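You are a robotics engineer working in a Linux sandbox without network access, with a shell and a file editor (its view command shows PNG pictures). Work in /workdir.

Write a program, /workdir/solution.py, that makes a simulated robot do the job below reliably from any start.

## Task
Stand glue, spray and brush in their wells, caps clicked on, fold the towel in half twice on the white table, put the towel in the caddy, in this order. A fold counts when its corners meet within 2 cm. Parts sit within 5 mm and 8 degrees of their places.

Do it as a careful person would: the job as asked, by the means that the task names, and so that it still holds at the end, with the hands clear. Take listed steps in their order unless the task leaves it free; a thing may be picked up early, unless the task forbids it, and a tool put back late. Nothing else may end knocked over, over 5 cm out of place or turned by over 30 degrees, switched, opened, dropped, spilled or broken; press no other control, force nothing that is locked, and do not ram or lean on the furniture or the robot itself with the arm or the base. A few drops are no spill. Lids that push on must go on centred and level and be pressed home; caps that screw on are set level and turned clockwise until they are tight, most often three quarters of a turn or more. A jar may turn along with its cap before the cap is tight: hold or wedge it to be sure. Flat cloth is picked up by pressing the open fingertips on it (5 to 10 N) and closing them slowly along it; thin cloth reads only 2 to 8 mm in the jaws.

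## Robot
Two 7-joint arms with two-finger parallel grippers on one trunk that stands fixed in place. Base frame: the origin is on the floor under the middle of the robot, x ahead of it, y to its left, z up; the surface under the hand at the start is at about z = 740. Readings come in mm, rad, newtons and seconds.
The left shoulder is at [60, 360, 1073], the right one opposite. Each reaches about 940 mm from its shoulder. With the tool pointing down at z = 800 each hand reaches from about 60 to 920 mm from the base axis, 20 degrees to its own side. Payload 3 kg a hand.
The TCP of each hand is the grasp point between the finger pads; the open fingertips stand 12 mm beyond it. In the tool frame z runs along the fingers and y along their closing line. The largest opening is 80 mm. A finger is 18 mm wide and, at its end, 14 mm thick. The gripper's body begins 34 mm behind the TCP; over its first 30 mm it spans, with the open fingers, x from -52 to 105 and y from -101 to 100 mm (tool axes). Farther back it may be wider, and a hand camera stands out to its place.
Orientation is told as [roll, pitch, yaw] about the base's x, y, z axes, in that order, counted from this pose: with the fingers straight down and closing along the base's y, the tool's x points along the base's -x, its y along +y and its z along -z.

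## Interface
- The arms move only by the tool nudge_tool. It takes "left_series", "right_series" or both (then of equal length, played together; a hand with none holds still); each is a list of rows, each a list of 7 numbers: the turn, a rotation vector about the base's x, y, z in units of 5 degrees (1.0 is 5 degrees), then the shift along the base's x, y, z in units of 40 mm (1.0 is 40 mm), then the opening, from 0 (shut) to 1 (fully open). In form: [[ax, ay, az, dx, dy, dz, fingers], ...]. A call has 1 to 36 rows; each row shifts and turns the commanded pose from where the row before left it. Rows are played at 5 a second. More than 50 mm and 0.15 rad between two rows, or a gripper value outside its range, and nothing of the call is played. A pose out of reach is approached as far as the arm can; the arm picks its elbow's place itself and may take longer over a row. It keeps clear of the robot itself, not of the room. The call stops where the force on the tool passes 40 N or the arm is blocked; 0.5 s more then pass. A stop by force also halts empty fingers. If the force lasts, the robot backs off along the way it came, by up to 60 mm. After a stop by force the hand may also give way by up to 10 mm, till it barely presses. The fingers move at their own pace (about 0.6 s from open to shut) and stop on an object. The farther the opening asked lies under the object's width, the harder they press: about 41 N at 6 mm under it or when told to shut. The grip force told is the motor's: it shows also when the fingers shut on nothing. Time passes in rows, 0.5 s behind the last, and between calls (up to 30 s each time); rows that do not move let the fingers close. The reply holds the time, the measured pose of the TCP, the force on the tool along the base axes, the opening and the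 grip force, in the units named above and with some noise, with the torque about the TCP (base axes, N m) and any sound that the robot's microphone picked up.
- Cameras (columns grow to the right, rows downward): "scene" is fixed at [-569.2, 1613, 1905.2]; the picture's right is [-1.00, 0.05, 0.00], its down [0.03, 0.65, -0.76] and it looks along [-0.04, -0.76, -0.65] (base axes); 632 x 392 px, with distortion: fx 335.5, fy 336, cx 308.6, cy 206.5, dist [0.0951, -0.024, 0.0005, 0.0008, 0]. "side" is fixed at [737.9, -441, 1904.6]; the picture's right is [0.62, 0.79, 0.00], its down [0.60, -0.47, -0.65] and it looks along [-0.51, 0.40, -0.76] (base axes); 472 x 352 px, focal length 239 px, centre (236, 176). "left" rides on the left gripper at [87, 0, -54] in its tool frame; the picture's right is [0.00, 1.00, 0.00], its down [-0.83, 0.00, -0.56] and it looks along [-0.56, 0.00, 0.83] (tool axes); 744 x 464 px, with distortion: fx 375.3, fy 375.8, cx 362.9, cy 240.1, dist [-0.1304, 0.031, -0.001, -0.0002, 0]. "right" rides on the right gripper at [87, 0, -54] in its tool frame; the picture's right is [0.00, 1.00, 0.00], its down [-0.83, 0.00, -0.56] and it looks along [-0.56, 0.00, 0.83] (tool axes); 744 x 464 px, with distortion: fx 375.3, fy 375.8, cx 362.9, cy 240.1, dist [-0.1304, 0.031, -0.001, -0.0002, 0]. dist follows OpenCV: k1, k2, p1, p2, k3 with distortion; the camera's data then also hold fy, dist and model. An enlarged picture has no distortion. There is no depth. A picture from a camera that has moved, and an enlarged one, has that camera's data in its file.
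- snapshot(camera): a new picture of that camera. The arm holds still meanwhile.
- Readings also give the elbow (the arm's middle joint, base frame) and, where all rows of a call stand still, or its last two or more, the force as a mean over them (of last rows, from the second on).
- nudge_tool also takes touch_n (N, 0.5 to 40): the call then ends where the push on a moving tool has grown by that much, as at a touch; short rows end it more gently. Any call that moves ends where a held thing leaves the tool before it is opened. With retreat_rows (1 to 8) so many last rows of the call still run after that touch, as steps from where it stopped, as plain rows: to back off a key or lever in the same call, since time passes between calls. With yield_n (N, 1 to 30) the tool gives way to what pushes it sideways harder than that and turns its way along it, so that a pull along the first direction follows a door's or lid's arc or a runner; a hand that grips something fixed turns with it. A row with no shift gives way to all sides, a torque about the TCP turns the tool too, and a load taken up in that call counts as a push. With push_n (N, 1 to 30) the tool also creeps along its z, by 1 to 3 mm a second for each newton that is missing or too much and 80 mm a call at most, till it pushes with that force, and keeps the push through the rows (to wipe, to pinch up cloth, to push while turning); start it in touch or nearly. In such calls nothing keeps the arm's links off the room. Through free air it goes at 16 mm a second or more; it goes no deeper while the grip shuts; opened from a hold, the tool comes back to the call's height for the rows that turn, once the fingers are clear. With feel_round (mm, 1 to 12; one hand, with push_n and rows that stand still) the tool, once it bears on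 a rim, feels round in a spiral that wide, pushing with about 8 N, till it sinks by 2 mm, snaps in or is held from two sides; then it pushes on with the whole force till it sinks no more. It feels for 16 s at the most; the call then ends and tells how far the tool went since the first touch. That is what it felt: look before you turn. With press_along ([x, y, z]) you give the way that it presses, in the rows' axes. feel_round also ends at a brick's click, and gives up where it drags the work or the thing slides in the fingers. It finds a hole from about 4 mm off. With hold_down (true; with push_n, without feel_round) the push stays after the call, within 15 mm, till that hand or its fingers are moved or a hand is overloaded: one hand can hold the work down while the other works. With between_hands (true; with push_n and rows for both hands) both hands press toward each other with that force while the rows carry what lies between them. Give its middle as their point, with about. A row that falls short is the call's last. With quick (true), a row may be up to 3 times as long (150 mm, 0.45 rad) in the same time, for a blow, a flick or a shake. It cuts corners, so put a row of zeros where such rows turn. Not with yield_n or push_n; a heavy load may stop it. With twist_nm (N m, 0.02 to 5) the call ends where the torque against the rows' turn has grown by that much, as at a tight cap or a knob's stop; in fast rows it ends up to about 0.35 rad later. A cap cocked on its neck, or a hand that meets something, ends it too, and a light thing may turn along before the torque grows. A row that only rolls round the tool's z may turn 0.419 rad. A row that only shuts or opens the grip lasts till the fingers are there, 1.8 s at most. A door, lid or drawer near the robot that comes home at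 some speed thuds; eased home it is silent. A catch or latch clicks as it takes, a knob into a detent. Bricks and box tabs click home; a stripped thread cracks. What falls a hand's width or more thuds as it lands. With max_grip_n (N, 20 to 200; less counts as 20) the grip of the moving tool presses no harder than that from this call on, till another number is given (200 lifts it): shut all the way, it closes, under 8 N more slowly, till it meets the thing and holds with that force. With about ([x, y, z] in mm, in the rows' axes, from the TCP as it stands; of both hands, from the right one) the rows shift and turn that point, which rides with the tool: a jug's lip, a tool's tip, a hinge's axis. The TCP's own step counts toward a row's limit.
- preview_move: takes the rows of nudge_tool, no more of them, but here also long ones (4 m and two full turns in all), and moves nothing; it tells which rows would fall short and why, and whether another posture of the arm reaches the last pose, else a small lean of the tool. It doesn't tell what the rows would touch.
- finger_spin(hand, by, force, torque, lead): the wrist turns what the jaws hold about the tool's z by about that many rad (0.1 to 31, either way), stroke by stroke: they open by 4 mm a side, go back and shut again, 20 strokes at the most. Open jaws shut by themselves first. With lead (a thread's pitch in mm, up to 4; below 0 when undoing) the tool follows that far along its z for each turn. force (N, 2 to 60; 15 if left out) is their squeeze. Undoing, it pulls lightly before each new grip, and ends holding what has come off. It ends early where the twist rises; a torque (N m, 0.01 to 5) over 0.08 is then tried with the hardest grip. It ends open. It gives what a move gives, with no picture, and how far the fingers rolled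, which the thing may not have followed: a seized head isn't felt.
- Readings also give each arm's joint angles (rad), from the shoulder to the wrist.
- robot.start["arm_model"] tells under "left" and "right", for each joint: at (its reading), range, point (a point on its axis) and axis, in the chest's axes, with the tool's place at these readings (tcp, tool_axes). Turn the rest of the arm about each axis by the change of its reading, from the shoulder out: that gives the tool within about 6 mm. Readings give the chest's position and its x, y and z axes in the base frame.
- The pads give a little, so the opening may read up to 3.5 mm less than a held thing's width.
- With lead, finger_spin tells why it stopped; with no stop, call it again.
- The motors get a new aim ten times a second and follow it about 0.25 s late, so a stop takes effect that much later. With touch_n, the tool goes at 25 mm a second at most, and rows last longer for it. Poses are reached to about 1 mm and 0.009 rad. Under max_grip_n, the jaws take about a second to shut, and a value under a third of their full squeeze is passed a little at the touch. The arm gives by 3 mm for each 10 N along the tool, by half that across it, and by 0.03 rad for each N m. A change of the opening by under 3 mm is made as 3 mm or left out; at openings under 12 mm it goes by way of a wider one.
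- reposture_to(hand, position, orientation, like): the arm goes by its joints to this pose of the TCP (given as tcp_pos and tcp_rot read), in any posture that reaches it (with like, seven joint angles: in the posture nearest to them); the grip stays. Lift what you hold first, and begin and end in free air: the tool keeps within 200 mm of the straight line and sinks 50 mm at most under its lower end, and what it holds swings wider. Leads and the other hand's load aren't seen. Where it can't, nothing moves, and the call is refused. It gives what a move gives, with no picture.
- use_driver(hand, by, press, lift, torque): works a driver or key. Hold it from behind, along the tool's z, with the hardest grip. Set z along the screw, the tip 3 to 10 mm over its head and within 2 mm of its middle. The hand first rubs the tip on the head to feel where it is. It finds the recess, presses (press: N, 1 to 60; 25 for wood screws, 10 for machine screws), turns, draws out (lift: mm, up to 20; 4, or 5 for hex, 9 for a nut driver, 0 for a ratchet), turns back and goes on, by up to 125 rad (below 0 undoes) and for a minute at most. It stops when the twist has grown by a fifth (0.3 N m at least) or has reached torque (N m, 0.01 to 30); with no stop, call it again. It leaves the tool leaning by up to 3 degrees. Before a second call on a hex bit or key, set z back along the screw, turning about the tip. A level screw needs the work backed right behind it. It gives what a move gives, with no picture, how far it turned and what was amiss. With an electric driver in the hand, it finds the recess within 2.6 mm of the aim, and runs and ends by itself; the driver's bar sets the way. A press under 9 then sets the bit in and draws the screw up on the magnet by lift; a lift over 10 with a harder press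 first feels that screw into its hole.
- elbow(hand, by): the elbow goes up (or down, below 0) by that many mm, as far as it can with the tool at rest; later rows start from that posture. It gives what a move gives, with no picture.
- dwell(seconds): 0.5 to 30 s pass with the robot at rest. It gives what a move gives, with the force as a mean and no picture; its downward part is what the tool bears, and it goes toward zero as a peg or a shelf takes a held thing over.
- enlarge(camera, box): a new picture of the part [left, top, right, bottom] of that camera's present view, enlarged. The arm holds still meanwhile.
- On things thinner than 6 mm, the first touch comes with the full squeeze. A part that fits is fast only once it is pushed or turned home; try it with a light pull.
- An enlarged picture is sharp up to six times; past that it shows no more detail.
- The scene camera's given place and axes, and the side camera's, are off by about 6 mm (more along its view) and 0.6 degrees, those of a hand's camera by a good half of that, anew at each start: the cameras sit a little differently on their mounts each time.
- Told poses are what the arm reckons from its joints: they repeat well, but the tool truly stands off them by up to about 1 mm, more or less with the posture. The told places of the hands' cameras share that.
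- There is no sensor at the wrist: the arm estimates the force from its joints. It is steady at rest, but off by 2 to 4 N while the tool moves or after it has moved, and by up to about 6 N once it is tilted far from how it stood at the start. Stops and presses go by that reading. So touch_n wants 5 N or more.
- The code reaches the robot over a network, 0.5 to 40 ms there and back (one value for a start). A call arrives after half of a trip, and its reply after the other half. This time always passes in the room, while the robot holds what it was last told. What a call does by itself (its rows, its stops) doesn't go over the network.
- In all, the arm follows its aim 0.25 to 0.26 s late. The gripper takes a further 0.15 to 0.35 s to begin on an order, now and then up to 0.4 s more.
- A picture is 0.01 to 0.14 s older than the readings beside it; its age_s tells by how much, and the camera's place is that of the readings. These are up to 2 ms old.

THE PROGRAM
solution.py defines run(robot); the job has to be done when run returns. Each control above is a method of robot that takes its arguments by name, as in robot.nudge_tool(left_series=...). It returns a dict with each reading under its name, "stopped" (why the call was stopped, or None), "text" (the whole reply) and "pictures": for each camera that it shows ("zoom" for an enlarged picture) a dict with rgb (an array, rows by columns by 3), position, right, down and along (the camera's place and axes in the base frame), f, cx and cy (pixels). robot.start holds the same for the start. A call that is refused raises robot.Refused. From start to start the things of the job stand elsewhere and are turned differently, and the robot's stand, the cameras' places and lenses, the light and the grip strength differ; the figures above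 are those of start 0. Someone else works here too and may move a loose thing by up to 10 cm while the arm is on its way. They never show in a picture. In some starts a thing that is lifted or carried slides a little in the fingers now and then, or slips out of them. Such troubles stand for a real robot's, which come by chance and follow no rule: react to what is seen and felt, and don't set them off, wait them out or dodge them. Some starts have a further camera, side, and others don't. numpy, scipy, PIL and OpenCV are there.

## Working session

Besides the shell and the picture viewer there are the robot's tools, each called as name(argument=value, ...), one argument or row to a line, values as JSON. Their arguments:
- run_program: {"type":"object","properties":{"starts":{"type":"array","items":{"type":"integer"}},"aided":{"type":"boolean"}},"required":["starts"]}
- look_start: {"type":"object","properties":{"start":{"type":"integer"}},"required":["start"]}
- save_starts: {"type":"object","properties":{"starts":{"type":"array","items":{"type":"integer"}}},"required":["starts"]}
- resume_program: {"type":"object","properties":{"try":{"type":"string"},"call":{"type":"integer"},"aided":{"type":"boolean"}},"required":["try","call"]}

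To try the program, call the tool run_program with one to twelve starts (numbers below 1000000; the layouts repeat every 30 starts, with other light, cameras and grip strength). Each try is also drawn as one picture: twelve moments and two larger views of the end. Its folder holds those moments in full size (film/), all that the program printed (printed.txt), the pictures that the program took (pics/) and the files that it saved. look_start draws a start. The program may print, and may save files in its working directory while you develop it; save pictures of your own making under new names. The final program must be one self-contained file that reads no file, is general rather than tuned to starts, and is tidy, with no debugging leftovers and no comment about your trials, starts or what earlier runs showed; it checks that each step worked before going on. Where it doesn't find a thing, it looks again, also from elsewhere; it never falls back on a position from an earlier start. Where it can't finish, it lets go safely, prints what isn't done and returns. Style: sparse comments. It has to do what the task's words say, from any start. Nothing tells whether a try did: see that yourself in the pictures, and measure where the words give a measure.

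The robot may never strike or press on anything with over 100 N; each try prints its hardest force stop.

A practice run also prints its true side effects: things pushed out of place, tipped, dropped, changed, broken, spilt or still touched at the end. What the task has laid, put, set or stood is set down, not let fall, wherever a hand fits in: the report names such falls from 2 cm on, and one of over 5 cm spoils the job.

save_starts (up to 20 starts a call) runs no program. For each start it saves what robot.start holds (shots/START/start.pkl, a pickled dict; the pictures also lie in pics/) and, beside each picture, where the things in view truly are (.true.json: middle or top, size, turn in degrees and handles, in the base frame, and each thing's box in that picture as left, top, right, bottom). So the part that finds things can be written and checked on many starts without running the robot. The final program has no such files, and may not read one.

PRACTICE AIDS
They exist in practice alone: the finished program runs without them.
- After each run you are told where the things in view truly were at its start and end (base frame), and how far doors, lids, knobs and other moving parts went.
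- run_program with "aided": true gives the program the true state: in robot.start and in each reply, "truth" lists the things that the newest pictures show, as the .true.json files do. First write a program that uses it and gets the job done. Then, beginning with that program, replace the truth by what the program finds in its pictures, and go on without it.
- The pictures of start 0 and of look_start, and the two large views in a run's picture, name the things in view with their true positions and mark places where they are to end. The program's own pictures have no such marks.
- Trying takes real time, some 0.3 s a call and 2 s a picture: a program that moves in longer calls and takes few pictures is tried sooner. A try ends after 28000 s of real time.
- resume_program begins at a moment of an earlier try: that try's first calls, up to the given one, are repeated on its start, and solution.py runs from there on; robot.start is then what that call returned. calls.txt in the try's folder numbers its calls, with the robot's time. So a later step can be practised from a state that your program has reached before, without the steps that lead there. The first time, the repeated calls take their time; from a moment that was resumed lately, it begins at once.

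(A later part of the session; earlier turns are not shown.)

```bash
cd /workdir && cat src/f_towel.py
```

```text
# ---------------------------------------------------------------- the towel's outline

WIDTH = 315.0
PRESS = 751.0
PATIENCE = 7.0
LEAN = (-19, -19)


class Tip:
    """A point of the outline that juts out, with the two straight stretches that leave it."""

    def __init__(self, border, k):
        self.p, self.arms, self.runs, middles, wobble = border[k], [], [], [], []
        for way in (1, -1):
            side = border[(k + way * np.arange(6, 345)) % len(border)]
            middle = side[:30].mean(0)
            arm = np.linalg.svd(side[:30] - middle)[2][0]
            arm *= np.sign(arm @ (middle - self.p))
            wobble.append(np.std((side[:30] - middle) @ np.cross(arm, UP)))
            bends = [abs((side[:n] - side[0]) @ np.cross(unit(side[n] - side[0]), UP)).max() > 2.5 + n / 60
                     for n in range(20, len(side), 4)]
            self.runs.append(side[16 + 4 * (bends + [True]).index(True)] - self.p)
            self.arms.append(arm)
            middles.append(middle)
        self.angle = (heading(self.arms[1]) - heading(self.arms[0])) % 360
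        along = np.linalg.lstsq(np.c_[self.arms[0], -self.arms[1]], middles[1] - middles[0], rcond=None)[0]
        self.blunt = np.linalg.norm(border - middles[0] - along[0] * self.arms[0], axis=1).min()
        self.wobble = max(wobble)
        self.chance = (0.1 + 0.85 * math.exp(-((self.angle - 90) / 15) ** 2) * math.exp(-(self.wobble / 2.5) ** 2))

    def normal(self, k):
        return np.cross(self.arms[k], UP) * (1 - 2 * k)

    def holds(self):
        """Places to nip it, each with the way out over the edge and its worth."""
        out = -unit(self.arms[0] + self.arms[1])
        along = 18 / math.tan(math.radians(min(self.angle, 100) / 2))
        beside = [(self.p + along * self.arms[k], self.normal(k), 1.0) for k in (0, 1)]
        return beside + [(self.p - 4 * out, out, 0.85)]


class Sheet:
    """The towel's outline on the table, counter-clockwise in steps of a millimetre."""

    def __init__(self, view, chart, blob, whole):
        self.view, self.whole, self.area = view, whole, blob.sum() * chart.cell ** 2 / WIDTH ** 2
        self.middle = at(chart.place(np.argwhere(blob).mean(0)[::-1])[0], 0)
        line = ndimage.gaussian_filter1d(np.pad(chart.place(outline(blob)), ((0, 0), (0, 1))), 1.5, axis=0, mode="wrap")
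        way = np.r_[0, np.cumsum(np.linalg.norm(np.diff(line, axis=0), axis=1))]
        self.border = np.column_stack([np.interp(np.arange(way[-1]), way, column) for column in line.T])
        self.tips = [Tip(self.border, k) for k in self.bends()]
        self.box = np.pad(cv2.boxPoints(cv2.minAreaRect(self.border[:, :2].astype(np.float32))), ((0, 0), (0, 1))).astype(float)
        self.sides = np.sort([norm(self.box[k] - self.box[1]) for k in (0, 2)])
        self.corners = np.array([self.border[np.argmax(self.border @ (b - self.box.mean(0)))] for b in self.box])

    def bends(self, arm=22, angle=145):
        """Where the outline, taken over arms of that length, juts out with less than that angle."""
        ahead, behind = (np.roll(self.border, k, 0) - self.border for k in (-arm, arm))
        bend = np.degrees(np.arctan2(behind[:, 1], behind[:, 0]) - np.arctan2(ahead[:, 1], ahead[:, 0])) % 360
        return np.flatnonzero((bend == ndimage.minimum_filter1d(bend, 2 * arm - 3, mode="wrap")) & (bend < angle))

    def creased(self, corner):
        """The steepest shading on the cloth near a corner."""
        chart = Chart(corner[:2] - 90, corner[:2] + 90, 1.0)
        light = cv2.GaussianBlur(np.log(self.view.sample(self.view.image, chart.points(TABLE + 5)).mean(2) + 0.02), (0, 0), 1.5)
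        cloth = cv2.fillPoly(np.zeros(light.shape, np.uint8), [chart.index(self.border)[:, ::-1].astype(np.int32)], 1)
        return np.percentile(np.hypot(*np.gradient(light))[ndimage.distance_transform_edt(cloth) > 9], 99)

    def grazing(self, out):
        """How far the outline goes in a direction, and how far the ray that grazes it there runs for each mm that it falls."""
        reach = (self.border @ out).max()
        return vec(reach, (reach - self.view.eye @ out) / (self.view.eye[2] - TABLE - 2))

    def squared(self, corner):
        """Where the straight parts of the two sides that lead to a corner would meet."""
        k = np.linalg.norm(self.border - corner, axis=1).argmin()
        lines = [cv2.fitLine(self.border[(k + way * np.arange(22, 110)) % len(self.border), :2].astype(np.float32),
                             cv2.DIST_L1, 0, 0.01, 0.01)[:, 0] for way in (1, -1)]
        along = np.linalg.lstsq(np.c_[lines[0][:2], -lines[1][:2]], lines[1][2:] - lines[0][2:], rcond=None)[0]
        return at(lines[0][2:] + along[0] * lines[0][:2], 0)

    def ends(self, way):
        """The far and the near corners along a way, each by the hand on whose side it lies."""
        corners = sorted(map(self.squared, self.corners), key=lambda p: -p @ way)
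        return [dict(zip(HANDS, sorted(pair, key=lambda p: p @ np.cross(way, UP)))) for pair in (corners[:2], corners[2:])]

    def axis(self, wish):
        """The direction of a side that comes nearest to the wished one."""
        return max((unit(a - b) for a, b in zip(self.box, np.roll(self.box, 1, 0))), key=lambda way: way @ wish)

    def lengthwise(self):
        way = unit(max((self.box[k] - self.box[1] for k in (0, 2)), key=norm))
        return way if way[1] > 0 else -way

    def blunt(self):
        """How far each corner falls short of the rectangle round the towel."""
        return np.linalg.norm(self.box - self.corners, axis=1)

    def shear(self):
        far, near = self.ends(self.axis(vec(1, 0, 0)))
        return sum(near[h] - far[h] for h in HANDS) @ unit(far["left"] - far["right"] + near["left"] - near["right"]) / 2

    def skew(self):
        """By how much the diagonal from the near left corner is longer than the other."""
        first, second = (np.ptp(self.corners @ turn(UP, angle) @ self.axis(vec(1, 0, 0))) for angle in (-45, 45))
        return first - second

    def shaped(self, folds, slack=1.0):
        """Whether it has the size of a towel with so many even folds."""
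        sides = WIDTH / vec(1 + (folds > 0), 1 + (folds > 1))
        return (abs(self.sides - sides - 1.5).max() < 9 * slack and self.area * 2 ** folds > 1 - 0.07 * slack
                and self.blunt().max() < 45 * slack)


def find_sheet(view, far, z=TABLE + 2, reach=400):
    chart = Chart(view.eye[:2] - reach, (min(view.eye[0] + reach, far), view.eye[1] + reach), 1.0)
    level = chart.points(z)
    orange = view.sample(255 * view.tones["orange"].astype(np.uint8), level) > 127
    found = blobs(cv2.morphologyEx(orange.astype(np.uint8), cv2.MORPH_CLOSE, np.ones((3, 3))), 6000)
    if not found:
        return None
    unseen = ndimage.binary_dilation(view.sample(view.open.astype(np.uint8), level) == 0, iterations=4)
    return Sheet(view, chart, ndimage.binary_fill_holes(found[0]), not (unseen & found[0]).any())


# ---------------------------------------------------------------- handling the towel

def nip_axes(out, side, tilt=0.0, dip=3.0):
    """Fingers closing across an edge that faces `out`, the outer one lower, the camera to the left (1) or right (-1)."""
    return turn(np.cross(UP, out), dip) @ tool(heading(out) - 90 * side, tilt)


def gap(poses, opening=44):
    """The least distance between the two hands."""
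    left, right = (p + hand_points(opening) @ axes.T for p, axes in poses.values())
    return cKDTree(left).query(right, distance_upper_bound=60)[0].min()


def abreast(middle, across, span, tilts, turns=(0, 0)):
    """Both hands with their cameras outward; `across` is the heading from the right one to the left one."""
    return {h: (middle + SIDE[h] * toward(across) * span / 2, tool(across - 180 * (h == "left") + turns[k], tilts[k]))
            for k, h in enumerate(HANDS)}


def raised(poses, z, apart=0.0):
    middle = np.mean([p for p, _ in poses.values()], 0)
    return {h: (at(p + apart * unit(p - middle), z), axes) for h, (p, axes) in poses.items()}


class Folder:
    def __init__(self, bench):
        self.bench, self.rig = bench, bench.rig
        self.place = vec(bench.near + 220, -230, 0)
        self.start = max(bench.near + 20, 372)
        self.side = next((y for y in range(70, -150, -5) if self.side_fits(y)), -150)
        self.laid, self.began = False, self.rig.read["time"]

    # ------------------------------------------------------------ room and reach

    def fits(self, h, p, axes, opening=44):
        if not (within_reach(h, p, axes) and within_reach(h, at(p, 860), axes)):
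            return False
        skin = hand_points(opening)
        points = p + skin @ axes.T
        fingers = skin[:, 2] > -12
        return (self.bench.caddy.level(points[fingers], 8).max() == TABLE and points[fingers, 0].min() > self.bench.near + 2
                and self.bench.headroom(points[~fingers], self.bench.things(), 10) > 5)

    def side_fits(self, y):
        """Whether the towel's left side, and the left hand on it, stay clear of the caddy."""
        side = np.linspace((self.start - 20, y, PRESS), (self.start + WIDTH + 40, y, PRESS), 14)
        return self.bench.caddy.level(side, 22).max() == TABLE and all(
            self.bench.room((p + (0, 10, 12), tool(-90)), 44, self.bench.things(), 15) > 5 for p in side)

    def leaning(self, middle, across, span):
        """The least outward lean that keeps the wrists apart and the hands within reach."""
        least = np.clip((250 - span) / 8, 0, 17)
        options = [(-min(least + extra, 20), -least) for extra in (0, 6, 12, 18)]
        return next((tilts for tilts in options if within_reach("left", *abreast(middle, across, span, tilts)["left"])), options[-1])

    def grips(self, h, holds, yaw, least):
        """Poses for nipping at one of the holds, each with its worth, the best first."""
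        found = []
        for (p, out, worth), side in itertools.product(holds, (-1, 1)):
            change = abs(wrap(heading(out) - 90 * side - yaw))
            if change < 100:
                for tilt in (-least, -least - 9, -20):
                    pose = (at(p - 12 * out, PRESS - 0.1 * tilt), nip_axes(out, side, max(tilt, -20), 1))
                    if self.fits(h, *pose):
                        found.append((worth * (1 - (change / 200) ** 2), pose))
                        break
        return sorted(found, key=lambda grip: -grip[0])

    # ------------------------------------------------------------ looking and gripping

    def make_way(self, h):
        self.part()
        self.rig.straighten(OTHER[h])
        self.rig.stand_by(OTHER[h])
        self.rig.straighten(h)

    def look(self, height=500):
        self.make_way("right")
        around = itertools.cycle([(0, 0, 0), (0, -200, 0), (0, 200, 0)])
        for attempt in range(5):
            p = np.clip(self.place, (400, -450, 0), (620, 50, 0))
            view = self.bench.overlook("right", p, min(height + 60 * attempt, 600), 90 - 45 * (attempt % 3))
            sheet = find_sheet(view, self.bench.far)
            self.place = sheet.middle if sheet else vec(self.bench.near + 220, -230, 0) + next(around)
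            if sheet and sheet.whole:
                draw_sheet(self.rig, view, sheet)  #D
                return sheet
        raise Failed("the towel was not found")

    def approach(self, poses):
        return self.rig.glide(raised(poses, 890, 25)) + [raised(poses, 815)]

    def go(self, legs, **options):
        stop = self.rig.play(legs, **options)
        if stop:
            raise Failed(f"the hands were stopped: {stop}")

    def press(self, poses, jaw, force=8):
        """Sets the open fingertips on the cloth with about 8 N."""
        rig = self.rig
        self.go(self.approach(poses) + [{h: (p + 14 * UP, None, jaw) for h, (p, _) in poses.items()} | {"speed": 100}])
        lag = {h: np.clip(rig.aim[h][0] - rig.pos(h), -2, 2) for h in poses}
        free = {h: rig.force(h)[2] for h in poses}
        rig.play([{h: (p + lag[h] + 3.5 * UP,) for h, (p, _) in poses.items()}], speed=30)
        push = {h: rig.force(h)[2] - free[h] for h in poses}
        rig.play([{h: (rig.aim[h][0] + (0.3 * (push[h] - force) if push[h] > 4.5 else -1.1 - 0.3 * force) * UP,) for h in poses}], speed=25)
        X['before'] = {h: round(rig.force(h)[2] - free[h], 1) for h in poses}  #D

    def nip(self, poses, jaw=40, force=8):
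        """Pinches the cloth up; returns whether every hand holds it."""
        rig = self.rig
        self.press(poses, jaw, force)
        rig.play([{h: (None, None, 0) for h in poses}], max_grip_n=40)
        rig.play([{h: (rig.aim[h][0] + 3 * UP, None, 0) for h in poses}, {**{h: () for h in poses}, "rows": 2}], max_grip_n=200)
        niplog(rig, poses, X['before'])  #D
        return self.holding(poses)

    def holding(self, hands):
        return all(self.rig.width(h) > 0.8 for h in hands)

    def let_go(self, hands, jaw=30, away=(0, 0, 0)):
        rig = self.rig
        rig.play([{h: (None, None, jaw) for h in hands}])
        rig.play([{h: (rig.aim[h][0] + away,) for h in hands},
                  {h: (at(rig.aim[h][0] + away, max(rig.aim[h][0][2], 795)),) for h in hands}], speed=100)

    def part(self):
        """Takes the hands up and apart."""
        rig = self.rig
        if max(rig.aim[h][0][2] for h in HANDS) < 880:
            rig.play([{h: (p + (0, -40 * (h == "right"), 0), axes) for h, (p, axes) in raised(rig.aim, 890, 15).items()}])

    # ------------------------------------------------------------ spreading

    def lay(self, span, tilts, y, top, end, rolls, beyond):
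        edge, low = self.bench.near, max(815, top - 190)
        path = [(min(edge + 140, self.rig.aim["right"][0][0]), top, 0.5), *[(edge - beyond, top, 1)] * 4, (edge - beyond, top - 105, 1),
                (edge + 110, low, 1), (edge + 150, max(810, low - 30), 0.9), (end - 62, 795, 0.45), (end - 22, 772, 0.2), (end, 762, 0)]
        return [{h: (p, turn((0, 1, 0), part * roll) @ axes)
                 for roll, (h, (p, axes)) in zip(rolls, abreast(vec(x, y, z), 90, span, tilts).items())} for x, z, part in path]

    def lane_fits(self, legs):
        """Whether the left hand, and the cloth's side beside it, pass the caddy."""
        poses = [leg["left"] for leg in legs]
        between = [pose for a, b in zip(poses, poses[1:]) for pose in sweep("left", a, b, 3)]
        side = np.linspace(at(poses[1][0], PRESS), at(poses[-1][0], PRESS), 14) + (20, 18, 0)
        return (self.bench.caddy.level(side, 18).max() == TABLE
                and all(self.bench.room(pose, 30, self.bench.things(), 12) > 5 for pose in between))

    def over_edge(self, span, lean, y, top, end):
        """Ways to let the hanging cloth down beyond the table's edge and draw it over that, which keeps its hems straight."""
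        for beyond, rolls, tilts in itertools.product((35, 22, 10), ((25, 45), (45, 45), (10, 55)),
                                                      (lean, (lean[0] / 2, 1.2 * lean[1]), (-20, lean[1]))):
            lanes = [self.lay(span, tilts, lane, top, end, rolls, beyond) for lane in np.arange(max(y, -399), -400, -10)]
            yield next(filter(self.lane_fits, lanes), lanes[-1])

    def drape(self, poses, length, end, ways=()):
        """Draws the hanging cloth over the table toward the robot, then away from it, and leaves it there."""
        rig, top = self.rig, TABLE + length + 25
        x = max(end - length - 110, 280)
        rig.play([poses(590, top + 5), poses(590, top + 5) | {"rows": 4}, poses(530, top - 35), poses(450, top - 80),
                  poses(375, top - 150), poses(x + 40, top - 40), poses(x, top + 5)], speed=200)
        path = [(x + 40, top - 30), (x + 130, top - 50), (end - 55, 798), (end - 25, 778), (end, 768)]
        legs = next((legs for legs in ways if self.holding(HANDS) and rig.can(legs, 40)), None)
        log('DRAPE', 'edge' if legs else 'plain')  #D
        if not legs or rig.play(legs, speed=160, spin=0.11):
            rig.play([poses(*point) for point in path], speed=220)
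        laid = {h: (p + (3, 0, 0), axes) for h, (p, axes) in rig.aim.items() if h in poses(0, 0)}
        self.let_go(laid, away=(20, 0, 0))
        self.iron(lambda ahead, z: {h: (at(p + (20 + ahead, 0, 0), z), axes) for h, (p, axes) in laid.items()})

    def iron(self, poses, back=35):
        """The front fingertip skims the cloth, turns over what is folded back from a crease, and presses it flat."""
        def tip(ahead, z, speed):
            return {h: (p + 5 * abs(axes[2, 2] + 1) ** 0.5 * UP, axes, 44) for h, (p, axes) in poses(ahead - 36, z).items()} | {"speed": speed}

        self.rig.play([tip(-back, 795, 150), tip(-back, 762, 100), tip(5 - back, 756.5, 30), tip(-8, 756.5, 40), tip(5, 758, 40),
                       tip(15, 753, 25), tip(15, 753, 25), tip(15, 815, 120)])

    def smooth(self, corner, out, blunt):
        """Strokes out a corner that is turned up."""
        for h in HANDS[::-1]:
            for _, (p, axes) in self.grips(h, [(corner - 22 * out, out, 1)], easy_yaw(h, corner), 0)[:1]:
                mark('smooth', [p])  #D
                self.make_way(h)
                self.go(self.approach({h: (p - 40 * out, axes)}))
                return self.iron(lambda ahead, z: {h: (at(corner + (ahead - 12) * out, z), axes)}, 1.45 * blunt + 3)

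    def slant(self, end):
        """A lane from near the left hand toward the far right, well clear of the caddy, as a function of length and height."""
        for y in range(-60, -300, -20):
            sine = np.clip((y - self.bench.right - 150) / (end - 350), 0, 0.5)
            origin, way = vec(350, y, 0), vec(math.sqrt(1 - sine ** 2), -sine, 0)
            if self.bench.caddy.level(origin + np.outer(np.linspace(-50, end - 350, 14), way), 115).max() == TABLE:
                break
        return lambda x, z: at(origin + (x - 350) * way, z)

    def by_one(self, pose, **nip):
        """Hangs the towel from one place, which leaves a true corner trailing."""
        rig, end = self.rig, min(self.start + 440, self.bench.far - 85)
        lane = self.slant(end)
        mark('one', [pose[0]])  #D
        if self.nip({"right": pose}, **nip):
            rig.move("right", at(pose[0], 900))
        if not self.holding(["right"]):
            self.let_go(["right"])
            return False
        rig.play([{"right": pose} for pose in sweep("right", rig.aim["right"], (lane(480, 1100), tool(90)))])
        self.drape(lambda x, z: {"right": (lane(x, z), tool(90))}, 380, end)
        self.place, self.laid = lane(end - 210, 0), True
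        return True

    def by_tip(self, sheet):
        for tip in sorted(sheet.tips, key=lambda tip: -tip.chance - norm(tip.p - sheet.middle) / 200):
            for _, pose in self.grips("right", tip.holds(), 50, 0)[:1]:
                return self.by_one(pose)
        raise Failed("no part of the towel can be gripped")

    def unfold(self, sheet):
        """Hangs a doubled towel from an open corner of its top layer alone."""
        corners = [tip.p for tip in sorted(sheet.tips, key=lambda tip: -tip.chance)]
        if sheet.shaped(1, 4) or sheet.shaped(2, 4):
            corners = sorted(sheet.corners, key=lambda p: p @ vec(2, -1, 0))
        poses = ((at(p + 42 * unit(sheet.middle - p), PRESS + 2), tool(yaw)) for p in corners for yaw in (90, 45, 0))
        pose = next((pose for pose in poses if self.fits("right", *pose)), None)
        if pose is None:
            return self.by_tip(sheet)
        return any(self.by_one(pose, jaw=jaw, force=force) for jaw, force in ((30, 6), (40, 8)))

    def pairs(self, sheet):
        """Pairs of holds with how much nearer to flat the towel is likely to get by them."""
        square = abs(sheet.sides - WIDTH).max() < 15 and sheet.area > 0.8
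        chance = {tip: max(tip.chance, square * (0.9 - np.linalg.norm(sheet.box - tip.p, axis=1).min() / 80))
                  * (1 if not self.laid or tip.p[0] < sheet.middle[0] else 0.7) for tip in sheet.tips}
        for a, b in itertools.combinations(sheet.tips, 2):
            span = norm(a.p - b.p)
            joined = any(norm(one.p + run - other.p) < 25 for one, other in ((a, b), (b, a)) for run in one.runs)
            both = chance[a] * chance[b]
            worth = (0.25 * max(chance[a], chance[b]) + 0.05) * min(span / WIDTH, 1)
            if abs(span - WIDTH + 5) < 20 and (joined or square):
                worth += max(both, 0.4 * max(chance[a], chance[b]))
            else:
                worth += both * (0.15 if span > WIDTH + 15 else 0.5)
            yield worth, a.holds(), b.holds()
        for tip, k in itertools.product(sheet.tips, (0, 1)):
            length, along = norm(tip.runs[k]), unit(tip.runs[k])
            if 150 < length < WIDTH + 10:
                out = np.cross(along, UP) * (1 - 2 * k)
                yield 0.75 * chance[tip] * length / WIDTH, tip.holds(), [(tip.p + (length - 15) * along, out, 1.0)]

    def best_pair(self, sheet):
        rig, found = self.rig, []
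        for worth, *pair in self.pairs(sheet):
            for holds in (pair, pair[::-1]):
                line = holds[0][0][0] - holds[1][0][0]
                skew = wrap(heading(line) - 90)
                if norm(line) > 125 and abs(skew) < 108:
                    least = np.clip((250 - norm(line)) / 8, 0, 17)
                    grips = [self.grips(h, options, skew - 90 * SIDE[h], least) for h, options in zip(HANDS, holds)]
                    both = [(worth * a * b * (1 - (skew / 400) ** 2), {"left": left, "right": right})
                            for (a, left), (b, right) in itertools.product(*grips)]
                    found += sorted((each for each in both if gap(each[1]) > 18), key=lambda each: -each[0])[:3]
        for worth, poses in sorted(found, key=lambda pair: -pair[0])[:24]:
            if rig.can(self.approach(poses) + [poses] + self.hoist(poses), 120):
                log('  pair', round(worth, 2))  #D
                return poses
        return None

    def hoist(self, poses):
        """Legs that lift both hands from their holds to side by side over the free part of the table."""
        left, right = (p for p, _ in poses.values())
        across, span = 90 + wrap(heading(left - right) - 90), norm(left - right)
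        own = [angles(h, *poses[h]) for h in HANDS]
        middle = vec(430, self.side - max(span, WIDTH) / 2, 1060)
        first = np.r_[(left + right)[:2] / 2, 830, across, span, own[0][1], own[1][1],
                      wrap(own[0][0] - across + 180), wrap(own[1][0] - across)]
        last = np.r_[middle, 90, span, self.leaning(middle, 90, span), 0, 0]
        return [abreast(q[:3], q[3], q[4], q[5:7], q[7:]) for q in np.linspace(first, last, 4)]

    def by_pair(self, poses):
        """Lifts the towel by two holds, draws it taut between them and lays it down again."""
        rig = self.rig
        mark('two', [p for p, _ in poses.values()])  #D
        if not self.nip(poses):
            return self.let_go(HANDS)
        rig.play(self.hoist(poses), spin=0.12)
        middle, span = (rig.aim["left"][0] + rig.aim["right"][0]) / 2, norm(rig.aim["left"][0] - rig.aim["right"][0])
        last = np.r_[middle, 90, span, self.leaning(middle, 90, span)]
        rig.play([abreast(last[:3], 90, 1.45 * WIDTH, last[5:7])], touch_n=7)
        if not self.holding(HANDS): log('NOTE lost')  #D
        taut = norm(rig.pos("left") - rig.pos("right"))
        log('TAUT', round(span), round(taut), rig.force('left'), rig.force('right'), rig.width('left'), rig.width('right'))  #D
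        span = min(taut - 8, self.side - self.bench.right - 125)
        y = min(self.side - 15 - span / 2, max(self.side - WIDTH / 2 - 20, self.bench.right + 125 + span / 2))
        length = math.hypot(300, max(0, 290 - taut)) if taut < 340 else 260
        end = self.start + min(length - 10, 320)
        tilts = self.leaning(vec(end, y, 762), 90, span)
        rig.play([abreast(last[:3], 90, span, last[5:7])], speed=60)
        ways = itertools.islice(self.over_edge(span, tilts, y, 1070, end), 9 * (abs(taut - 285) < 15))
        self.drape(lambda x, z: abreast(vec(x, y, z), 90, span, tilts), length, end, ways)
        self.place, self.laid = vec(end - 135, y, 0), True

    def rise(self, sheet, corners, back, height, tilt, jaw):
        """How high the highest of some corners stands, from a second, low view across the towel."""
        target, way = np.mean(corners, 0), sheet.axis(vec(1, 0, 0))
        out = unit(target - sheet.middle)
        axes = tool(heading(out), tilt)
        pose = at(target - back * out, TABLE + height) - axes @ LENS, axes
        if self.rig.reaches("right", self.rig.route("right", self.rig.aim["right"], pose, 900)):
            self.rig.travel("right", *pose, jaw, height=900)
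            seen = find_sheet(self.rig.look("right"), self.bench.far, reach=520)
            if seen:
                diagonals = [unit(sum(np.sign((p - sheet.middle) @ side) * side for side in (way, np.cross(UP, way)))) for p in corners]
                log('RISE', [round(2 + np.divide(*(seen.grazing(d) - sheet.grazing(d))), 1) for d in diagonals], [I(p[:2]) for p in corners])  #D
                return 2 + max(np.divide(*(seen.grazing(d) - sheet.grazing(d))) for d in diagonals)
        log('NOTE no rise view')  #D
        return 0.0

    def curl(self, sheet):
        """How high the near corners stand, which will end on the outside of the folds."""
        way = sheet.axis(vec(1, 0, 0))
        corners = sorted(sheet.box, key=lambda p: p @ way)[:2]
        return self.rise(sheet, corners, min(390, 775 - np.mean(corners, 0)[0]), 280, 0, 0)

    def slack(self):
        """The longer the work lasts, the less is asked of it."""
        return (self.rig.read["time"] - self.began) / 300

    def spread(self, sheet):
        """Works on the towel until it lies flat and open, with its near corners lying down."""
        stroked, flaws, areas = False, 0, []
        while self.slack() < PATIENCE:
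            flat, blunt = sheet.shaped(0), sheet.blunt()
            cornered = flat and blunt.max() < 15 + self.slack()
            if cornered and abs(sheet.shear()) < 11 + flaws and self.curl(sheet) < 7 + flaws:
                return sheet
            flaws += cornered
            areas.append(sheet.area)
            stalled = len(areas) > 3 and max(areas[-3:]) < min(areas[-4] + 0.06, 0.8)
            stroked = flat and not (cornered or stroked)
            if stroked:
                for corner, short in zip(sheet.box[blunt >= 15], blunt[blunt >= 15]):
                    self.smooth(corner, unit(corner - sheet.middle), short)
            elif stalled or len(areas) < 3 and (sheet.shaped(1, 1.5) or sheet.shaped(2, 1.5)):
                log('NOTE unfold', stalled)  #D
                self.unfold(sheet)
                areas = [] if stalled else areas
            elif poses := self.best_pair(sheet):
                self.by_pair(poses)
            else:
                self.by_tip(sheet)
            sheet = self.look()
        raise Failed("the towel could not be spread out")
```

```bash
cd /workdir && cat src/g_fold.py src/h_carry.py src/i_run.py; cat dev/mk.sh; cat dev/ed.py
```

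```text
    # ------------------------------------------------------------ folding

    def midline(self, sheet, way, insets):
        """Middle, heading and length of the line across `way` that halves the towel, less an inset at each end."""
        far, near = sheet.ends(way)
        left, right = ((far[h] + near[h]) / 2 for h in HANDS)
        left, right = left + insets[0] * unit(right - left), right + insets[1] * unit(left - right)
        return (left + right) / 2, heading(left - right) % 360, norm(left - right)

    def fold(self, middle, across, span, lean):
        """Lifts the towel by its midline, turns it parallel to the table's edge and lays it down; tells if both hands kept it."""
        rig = self.rig
        lane = span, lean, 70 - span / 2, 930, max(self.bench.near + 240, 550)
        top, over = at(middle, 930), vec(480, next(self.over_edge(*lane))[0]["left"][0][1] - span / 2, 930)
        self.go([abreast(top, across, span, lean) | {"speed": 110}]
                + [abreast(top + f * (over - top), across + f * (90 - across), span, lean)
                   for f in np.linspace(0, 1, 2 + int(abs(across - 90) / 16))[1:]], speed=130, spin=0.11)
        log('HANG', [rig.width(h) for h in HANDS]); rel(rig, 'hang')  #D
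        kept = self.holding(HANDS)
        legs = next((legs for legs in self.over_edge(*lane) if rig.can(legs, 40)), None) or next(self.over_edge(*lane))
        log('  lane', round(legs[0]['left'][0][1] - span / 2), [angles(h, *legs[1][h]).round().tolist() for h in HANDS], 'beyond', round(self.bench.near - legs[1]['left'][0][0]))  #D
        stop = rig.play(legs, speed=130, spin=0.11) if kept else True
        if stop:
            rig.play(legs[-4:], speed=130, spin=0.11)
        log('LAID', stop); rel(rig, 'laid')  #D
        kept = self.holding(HANDS)
        self.place = (rig.aim["left"][0] + rig.aim["right"][0]) / 2 - (70, 0, 0)
        rig.play([{h: (None, None, 30) for h in HANDS}])
        rig.play([{h: (rig.aim[h][0] + away,) for h in HANDS} for away in ((10, 0, 0), (20, 0, 12), (45, 0, 35))], speed=100)
        return kept

    def hover(self, poses, jaw):
        """Stops just over the poses; returns for each hand where to aim and the force that it reads in free air."""
        rig = self.rig
        self.go(self.approach(poses) + [{h: (p + 14 * UP, None, jaw) for h, (p, _) in poses.items()} | {"speed": 100}])
        return {h: (p + np.clip(rig.aim[h][0] - rig.pos(h), -2, 2), rig.force(h)[2]) for h, (p, _) in poses.items()}

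    def bear(self, h, p, free, force):
        """Sets the fingertips on the cloth with a force."""
        rig = self.rig
        if p is not None:
            rig.move(h, p + UP, speed=30)
        for _ in range(3):
            surplus = rig.force(h)[2] - free - force
            if abs(surplus) < 2:
                break
            rig.shift(h, 0.36 * surplus * UP, speed=25)

    def first_fold(self, sheet):
        middle, across, span = self.midline(sheet, sheet.axis(vec(1, 0, 0)), (16, 16))
        poses = abreast(at(middle, PRESS), across, span, (0, 0))
        mark('fold1', [p for p, _ in poses.values()]); c = tc(self.rig)  #D
        if not self.nip(poses, 44):
            self.let_go(HANDS)
            return False
        kept = self.fold(middle, across, span, (0, 0))
        pairlog(self.rig, c, across)  #D
        return kept

    def doubled(self):
        """Whether each hand has a ridge of both layers, and no more."""
        return all(least - self.slack() / 15 < self.rig.width(h) < 4.75 for h, least in zip(HANDS, (3.6, 3.25)))

    def second_fold(self, sheet, lead):
        rig = self.rig
        middle, across, span = self.midline(sheet, sheet.lengthwise(), (38, 12))
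        line = functools.partial(abreast, across=across, span=span, tilts=LEAN)
        middle = at(middle + lead * sheet.lengthwise(), PRESS)
        mark('fold2', [middle]); c = tc(self.rig); log('OFF', lead)  #D
        marks = self.hover(line(middle + 3 * UP), 41)
        self.bear("right", *marks["right"], 11)
        rig.grip("right", 0, max_grip_n=20)
        rig.shift("right", 18 * UP, speed=40)
        self.bear("left", *marks["left"], 12)
        rig.grip("left", 0, max_grip_n=20)
        rig.play([line(at(middle, 790))], speed=60)
        take(rig, c, 'up')  #D
        if not self.doubled() and self.slack() > PATIENCE - 2.5:
            rig.grip("left", 30)
            rig.move("left", *line(at(middle, 768))["left"], speed=60)
            rig.grip("left", 0, max_grip_n=20)
            rig.play([line(at(middle, 795))], speed=60)
            take(rig, c, 'again')  #D
        if self.doubled():
            kept = self.fold(middle, across, span, LEAN)
            rel(self.rig, 'PACKET')  #D
            return kept
        rig.play([line(middle + 7 * UP)], speed=40)
        self.let_go(HANDS, 41)
        return False

    def even(self, packet):
        """Whether the layers end together at the packet's open corner, and lie down there."""
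        corner, slack = min(packet.box, key=lambda p: p @ vec(1, -1, 0)), self.slack()
        log('EVEN', packet.sides.round(1), round(100 * packet.creased(corner), 1), 'slack', round(slack, 1))  #D
        return (packet.sides.sum() < 326 + slack / 2 and packet.creased(corner) < 0.04 + slack / 800
                and self.rise(packet, [corner], 330, 145, -12, FULL) < 15 + slack)

    def attempt(self):
        """Spreads the towel and folds it twice; tells if that came out even, and opens it again if not."""
        sheet = self.spread(self.look())
        log('FLAT at call', _N[0], self.rig.read['time'])  #D
        log('SKEW', round(sheet.skew(), 1), round(sheet.shear(), 1))  #D
        # Skewed one way, the cloth folds with its top layer to the right, and must be pinched farther left.
        lead = 4.5 * (sheet.skew() < 0.5)
        kept = self.first_fold(sheet)
        sheet = self.look(420)
        log('FOLDED 1 at call', _N[0], kept, sheet.shaped(1), sheet.sides.round(), round(sheet.area, 3), sheet.blunt().round())  #D
        if kept and sheet.shaped(1) and self.curl(sheet) < 16 + self.slack():
            kept = self.second_fold(sheet, lead)
            sheet = self.look(420)
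            log('FOLDED 2 at call', _N[0], kept, sheet.shaped(2), sheet.sides.round(), round(sheet.area, 3), sheet.blunt().round())  #D
            if kept and sheet.shaped(2) and self.even(sheet):
                return True
        if sheet.shaped(1, 4) or sheet.shaped(2, 4):
            self.unfold(sheet)
        return False

    def run(self):
        mishaps = 0
        while self.slack() < PATIENCE:
            try:
                if self.attempt():
                    return
            except Failed as trouble:
                log('NOTE mishap', trouble)  #D
                mishaps += 1
                if mishaps > 6:
                    raise
                self.rig.set_down()
        raise Failed("the towel could not be folded evenly")


# ---------------------------------------------------------------- bringing the folded towel into the tray

NIP = 89.0
# Ways in from the caddy's -x side, each with a cost: x, y of the packet's middle and the heading of its closed corner.
HOME = (-7, -19, 45)
ENTRIES = [
    (0, [(-208, -218, 45), HOME]),
    (100, [(-250, -55, 0), (-105, -55, 5), (-45, -45, 28), HOME]),
    (300, [(-45, -250, 90), (-45, -115, 85), (-33, -55, 62), HOME]),
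    (200, [(-215, 45, -60), (-165, -15, -38), (-95, -45, -5), (-40, -38, 25), HOME]),
]


def steps(track):
    """A track of (x, y, heading) in steps of at most 25 mm and 8 degrees."""
    parts = [np.linspace(a, b, 2 + int(max(norm((b - a)[:2]) / 25, abs(b[2] - a[2]) / 8)))[1:] for a, b in zip(track, track[1:])]
    return np.vstack([track[:1], *parts])


def square(state, half=81.0):
    return np.array([at(state, TABLE) + half * 2 ** 0.5 * toward(state[2] + a) for a in range(0, 360, 90)])


def eased(h, p, axes):
    """The pose, leaning toward or away from the shoulder just as far as the reach asks."""
    across = np.cross(at(p - shoulder(h), 0), UP)
    poses = ((p, turn(across, lean) @ axes) for lean in sorted(range(-24, 31, 2), key=abs))
    return next((pose for pose in poses if 230 < stretch(h, *pose) < 660), (p, axes))


class Carrier:
    """Moves the twice-folded towel without hanging it up, which would part its corners."""

    def __init__(self, folder):
        self.folder, self.bench, self.rig = folder, folder.bench, folder.rig
        self.state = vec(*folder.place[:2], -45)

    def look(self):
        """Finds the packet anew, keeping track of its closed corner."""
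        for height in (330, 430, 560):
            p = at(self.state, TABLE + height)
            h = "left" if p[1] > -20 else "right"
            self.folder.make_way(h)
            yaws = heading(p - shoulder(h)) - SIDE[h] * vec(0, 45, 90, 135)
            yaw = min(yaws, key=lambda yaw: abs(stretch(h, p - tool(yaw, 25) @ LENS, tool(yaw, 25)) - 480))
            view = self.bench.overlook(h, p, height, yaw)
            sheet = find_sheet(view, self.bench.far + 60, min(self.bench.caddy.level(p), FLOOR) + 5)
            if sheet:
                middle = sheet.box.mean(0)
                self.state = vec(*middle[:2], self.state[2] + wrap(heading(sheet.box[0] - sheet.box[1]) + 45 - self.state[2], 90))
                if sheet.whole:
                    draw_sheet(self.rig, view, sheet); log('STATE', self.state.round(), 'local', self.bench.caddy.local(middle)[:2].round(), round(wrap(self.state[2] - self.bench.caddy.pose[2]))); rel(self.rig, 'look')  #D
                    return sheet
        raise Failed("the folded towel was not found")

    def free(self, h, pose, opening, wrist):
        skin = hand_points(opening)
        body = pose[0] + skin[skin[:, 2] < -12] @ pose[1].T
        return within_reach(h, *pose, wrist) and stretch(h, *pose) < 672 and self.bench.headroom(body, self.bench.things(), 6) > 2

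    def prefix(self, h, poses, opening, wrist=155):
        """How many of the poses the hand can go through."""
        yaws = [angles(h, *pose)[0] for pose in poses]
        return next((k for k, pose in enumerate(poses)
                     if abs(yaws[k] - yaws[max(k - 1, 0)]) > 90 or not self.free(h, pose, opening, wrist)), len(poses))

    # ------------------------------------------------------------ sliding under two fingertips

    def way_to(self, goal):
        """A track on the table that keeps the packet off the caddy."""
        caddy, start = self.bench.caddy, self.state
        goal = vec(*goal[:2], start[2] + wrap(goal[2] - start[2]))
        track = np.linspace(start, goal, 12)
        for state in track[1:-1]:
            away = unit(at(state, 0) - caddy.place((0, 30, 0)))[:2]
            while caddy.level(np.vstack([np.linspace(a, b, 6) for a, b in zip(square(state), np.roll(square(state), 1, 0))]), 14).max() > TABLE:
                state[:2] += 4 * away
        return steps(track)

    def slide(self, track):
        """Slides the packet as far along the track as one hold allows."""
        rig, z = self.rig, min(self.bench.caddy.level(at(track[0], 0)), FLOOR) + 18
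        options = []
        for h, yaw, tilt in itertools.product(HANDS, range(0, 360, 30), (0, 15, 28)):
            poses = [(at(state, z - 0.02 * tilt), tool(yaw + state[2] - track[0, 2], tilt)) for state in track]
            count = self.prefix(h, poses, FULL)
            if count > 1:
                strain = max(abs(stretch(h, *pose) - 470) / 200 + abs(angles(h, *pose)[0] - easy_yaw(h, pose[0])) / 150 for pose in poses[:count])
                options.append((3 * count / len(track) + 2 * (count == len(track)) - tilt / 30 - strain / 3, h, poses[:count]))
        for _, h, poses in sorted(options, key=lambda option: -option[0])[:12]:
            self.folder.make_way(h)
            if rig.can(self.folder.approach({h: poses[0]}) + [{h: pose} for pose in poses[::2] + poses[-1:]]):
                log('SLIDE', h, len(poses), len(track), angles(h, *poses[0]).round(), angles(h, *poses[-1]).round())  #D
                mark = self.folder.hover({h: poses[0]}, FULL)[h]
                self.folder.bear(h, *mark, 8)
                offset = rig.aim[h][0] - poses[0][0]
                rig.play([{h: (p + offset, axes)} for p, axes in poses[1:]], speed=130)
                rig.move(h, at(rig.aim[h][0], 890), speed=150)
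                self.state = track[len(poses) - 1].copy()
                return
        raise Failed("the folded towel is out of reach")

    # ------------------------------------------------------------ drawing it over the rim

    def draw_poses(self, track, yaw, tilt, lean):
        """The left hand on the packet's closed corner: nipping, along the track, and setting down clear of the wells."""
        def hold(state, z, tilt):
            return at(state, z) + NIP * toward(state[2]), tool(state[2] + yaw, tilt)

        p, axes = hold(track[0], 16, tilt)
        along = [eased("left", *hold(state, 800, lean * np.clip(1.8 - norm((state - track[-1])[:2]) / 90, 0, 1))) for state in track[1:]]
        return [(p + self.bench.caddy.level(p) * UP, axes), *along, eased("left", *hold(track[-1], FLOOR + 18 - lean / 12, lean))]

    def entries(self):
        """The ways into the tray that the hand can follow, the best first."""
        bench, caddy, found = self.bench, self.bench.caddy, []
        for (cost, way), mirror in itertools.product(ENTRIES, (1, -1)):
            track = steps(np.array([(*caddy.place((mirror * x, y, 0))[:2], caddy.pose[2] + 90 + mirror * (a - 90)) for x, y, a in way]))
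            approach = self.way_to(track[0])
            corners = np.vstack([square(state)[:, 0] for state in np.vstack([approach, track])])
            beyond = np.maximum([bench.near - corners.min(), 3 * (corners.max() - bench.far - 15), track[0, 1] - caddy.pose[1] - 40], 0).sum()
            length = np.linalg.norm(np.diff(approach[:, :2], axis=0), axis=1).sum()
            for tilt, askew, lean in itertools.product((0, 12, -12, 24), (0, 12, -12), (-12, 0)):
                grip = (90 * mirror + askew, tilt, lean)
                poses = self.draw_poses(track, *grip)
                if self.prefix("left", poses, 52, 163) == len(poses):
                    found.append((length + 8 * beyond + 10 * abs(tilt) + 5 * abs(askew) + cost, track, grip))
                    break
        log('ENTRIES', [(round(f[0]), caddy.local(at(f[1][0], 0))[:2].round().tolist(), *f[2:]) for f in sorted(found, key=lambda entry: entry[0])[:4]])  #D
        return [entry[1:] for entry in sorted(found, key=lambda entry: entry[0])]

    def draw_in(self, track, grip):
        rig, folder, h = self.rig, self.folder, "left"
        start = self.state + (0, 0, track[0, 2] - self.state[2] - wrap(track[0, 2] - self.state[2]))
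        track = track + np.clip(np.linspace(1, -1, len(track)), 0, 1)[:, None] * (start - track[0])
        first, *poses, (end, axes) = self.draw_poses(track, *grip)
        folder.make_way(h)
        folder.bear(h, *folder.hover({h: first}, 52)[h], 11)
        rig.grip(h, 0, max_grip_n=40)
        rig.move(h, at(first[0], 795) + 8 * toward(start[2]), speed=80, max_grip_n=200)
        rel(rig, 'nipped')  #D
        if not folder.holding([h]):
            return folder.let_go([h])
        stop = rig.play([{h: pose} for pose in poses], speed=125)
        rel(rig, 'dragged')  #D
        if stop or not folder.holding([h]):
            log('NOTE drag', stop)  #D
            self.state = track[np.linalg.norm([p - rig.pos(h) for p, _ in poses], axis=1).argmin()].copy()
            return folder.let_go([h])
        slope = abs(axes[2, 1])
        rig.move(h, end + max(10, 20 * slope) * UP, axes, speed=50)
        if slope < 0.1:
            folder.bear(h, end, rig.force(h)[2], 7)
        rig.grip(h, 48)
        rig.move(h, at(end, 890), speed=120)
        self.state = track[-1].copy()

    def run(self):
        self.folder.make_way("left")
        self.bench.measure_caddy("left")
        caddy, sheet = self.bench.caddy, self.look()
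        for track, grip in self.entries()[:1]:
            for _ in range(10):
                off = np.linalg.norm(track[:, :2] - self.state[:2], axis=1)
                if (caddy.level(sheet.border) > TABLE).mean() > 0.12:
                    self.draw_in(track[min(off.argmin(), len(track) - 2):], grip)
                elif off[0] < 15 and abs(wrap(self.state[2] - track[0, 2])) < 12:
                    log('STAGED at call', _N[0])  #D
                    self.draw_in(track, grip)
                else:
                    self.slide(self.way_to(track[0]))
                sheet = self.look()
                if abs(caddy.local(at(self.state, 0))[:2]).max() < 28:
                    return sheet
        raise Failed("the towel could not be brought into the tray")


# ---------------------------------------------------------------- the job

def run(robot):
    rig = Rig(robot)
    bench = Bench(rig)
    due = ["standing glue, spray and brush in their wells, caps on", "folding the towel twice", "putting the towel in the caddy"]
    try:
        rig.stand_by("left")
        rig.look("left")
        bench.measure_table()
        Stower(bench).run()
        log('STOWED at call', _N[0], rig.read['time'])  #D
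        due.pop(0)
        folder = Folder(bench)
        folder.run()
        due.pop(0)
        packet = Carrier(folder).run()
        log('IN TRAY', packet.sides.round(), round(packet.area, 3), packet.blunt().round(), rig.read['time'])  #D
        if not packet.shaped(2, 1.5):
            raise Failed("its folds have shifted")
        due.pop(0)
    except (Failed, robot.Refused) as trouble:
        log('FAILED', trouble)  #D
        print(f"Not done: {'; '.join(due)} ({trouble}).")
    try:
        rig.set_down()
        for h in HANDS:
            rig.park(h)
    except (Failed, robot.Refused) as trouble:
        print(f"The hands are not clear: {trouble}.")
#!/bin/bash
cd /workdir; cat src/*.py dev/dbg.py $(for n in "$@"; do echo dev/$n.py; done) > solution.py; python3 dev/lint.py solution.py
def sub(f,a,b,n=1):
    s=open(f).read(); assert a in s,(f,a); open(f,'w').write(s.replace(a,b,n))
def between(f,a,z,b):
    s=open(f).read(); i=s.index(a); j=s.index(z,i) if z else len(s); open(f,'w').write(s[:i]+b+s[j:])
A,B,C,D,E,F,G,H,I=['/workdir/src/%s.py'%n for n in 'a_base b_view c_things d_bench e_stow f_towel g_fold h_carry i_run'.split()]
```

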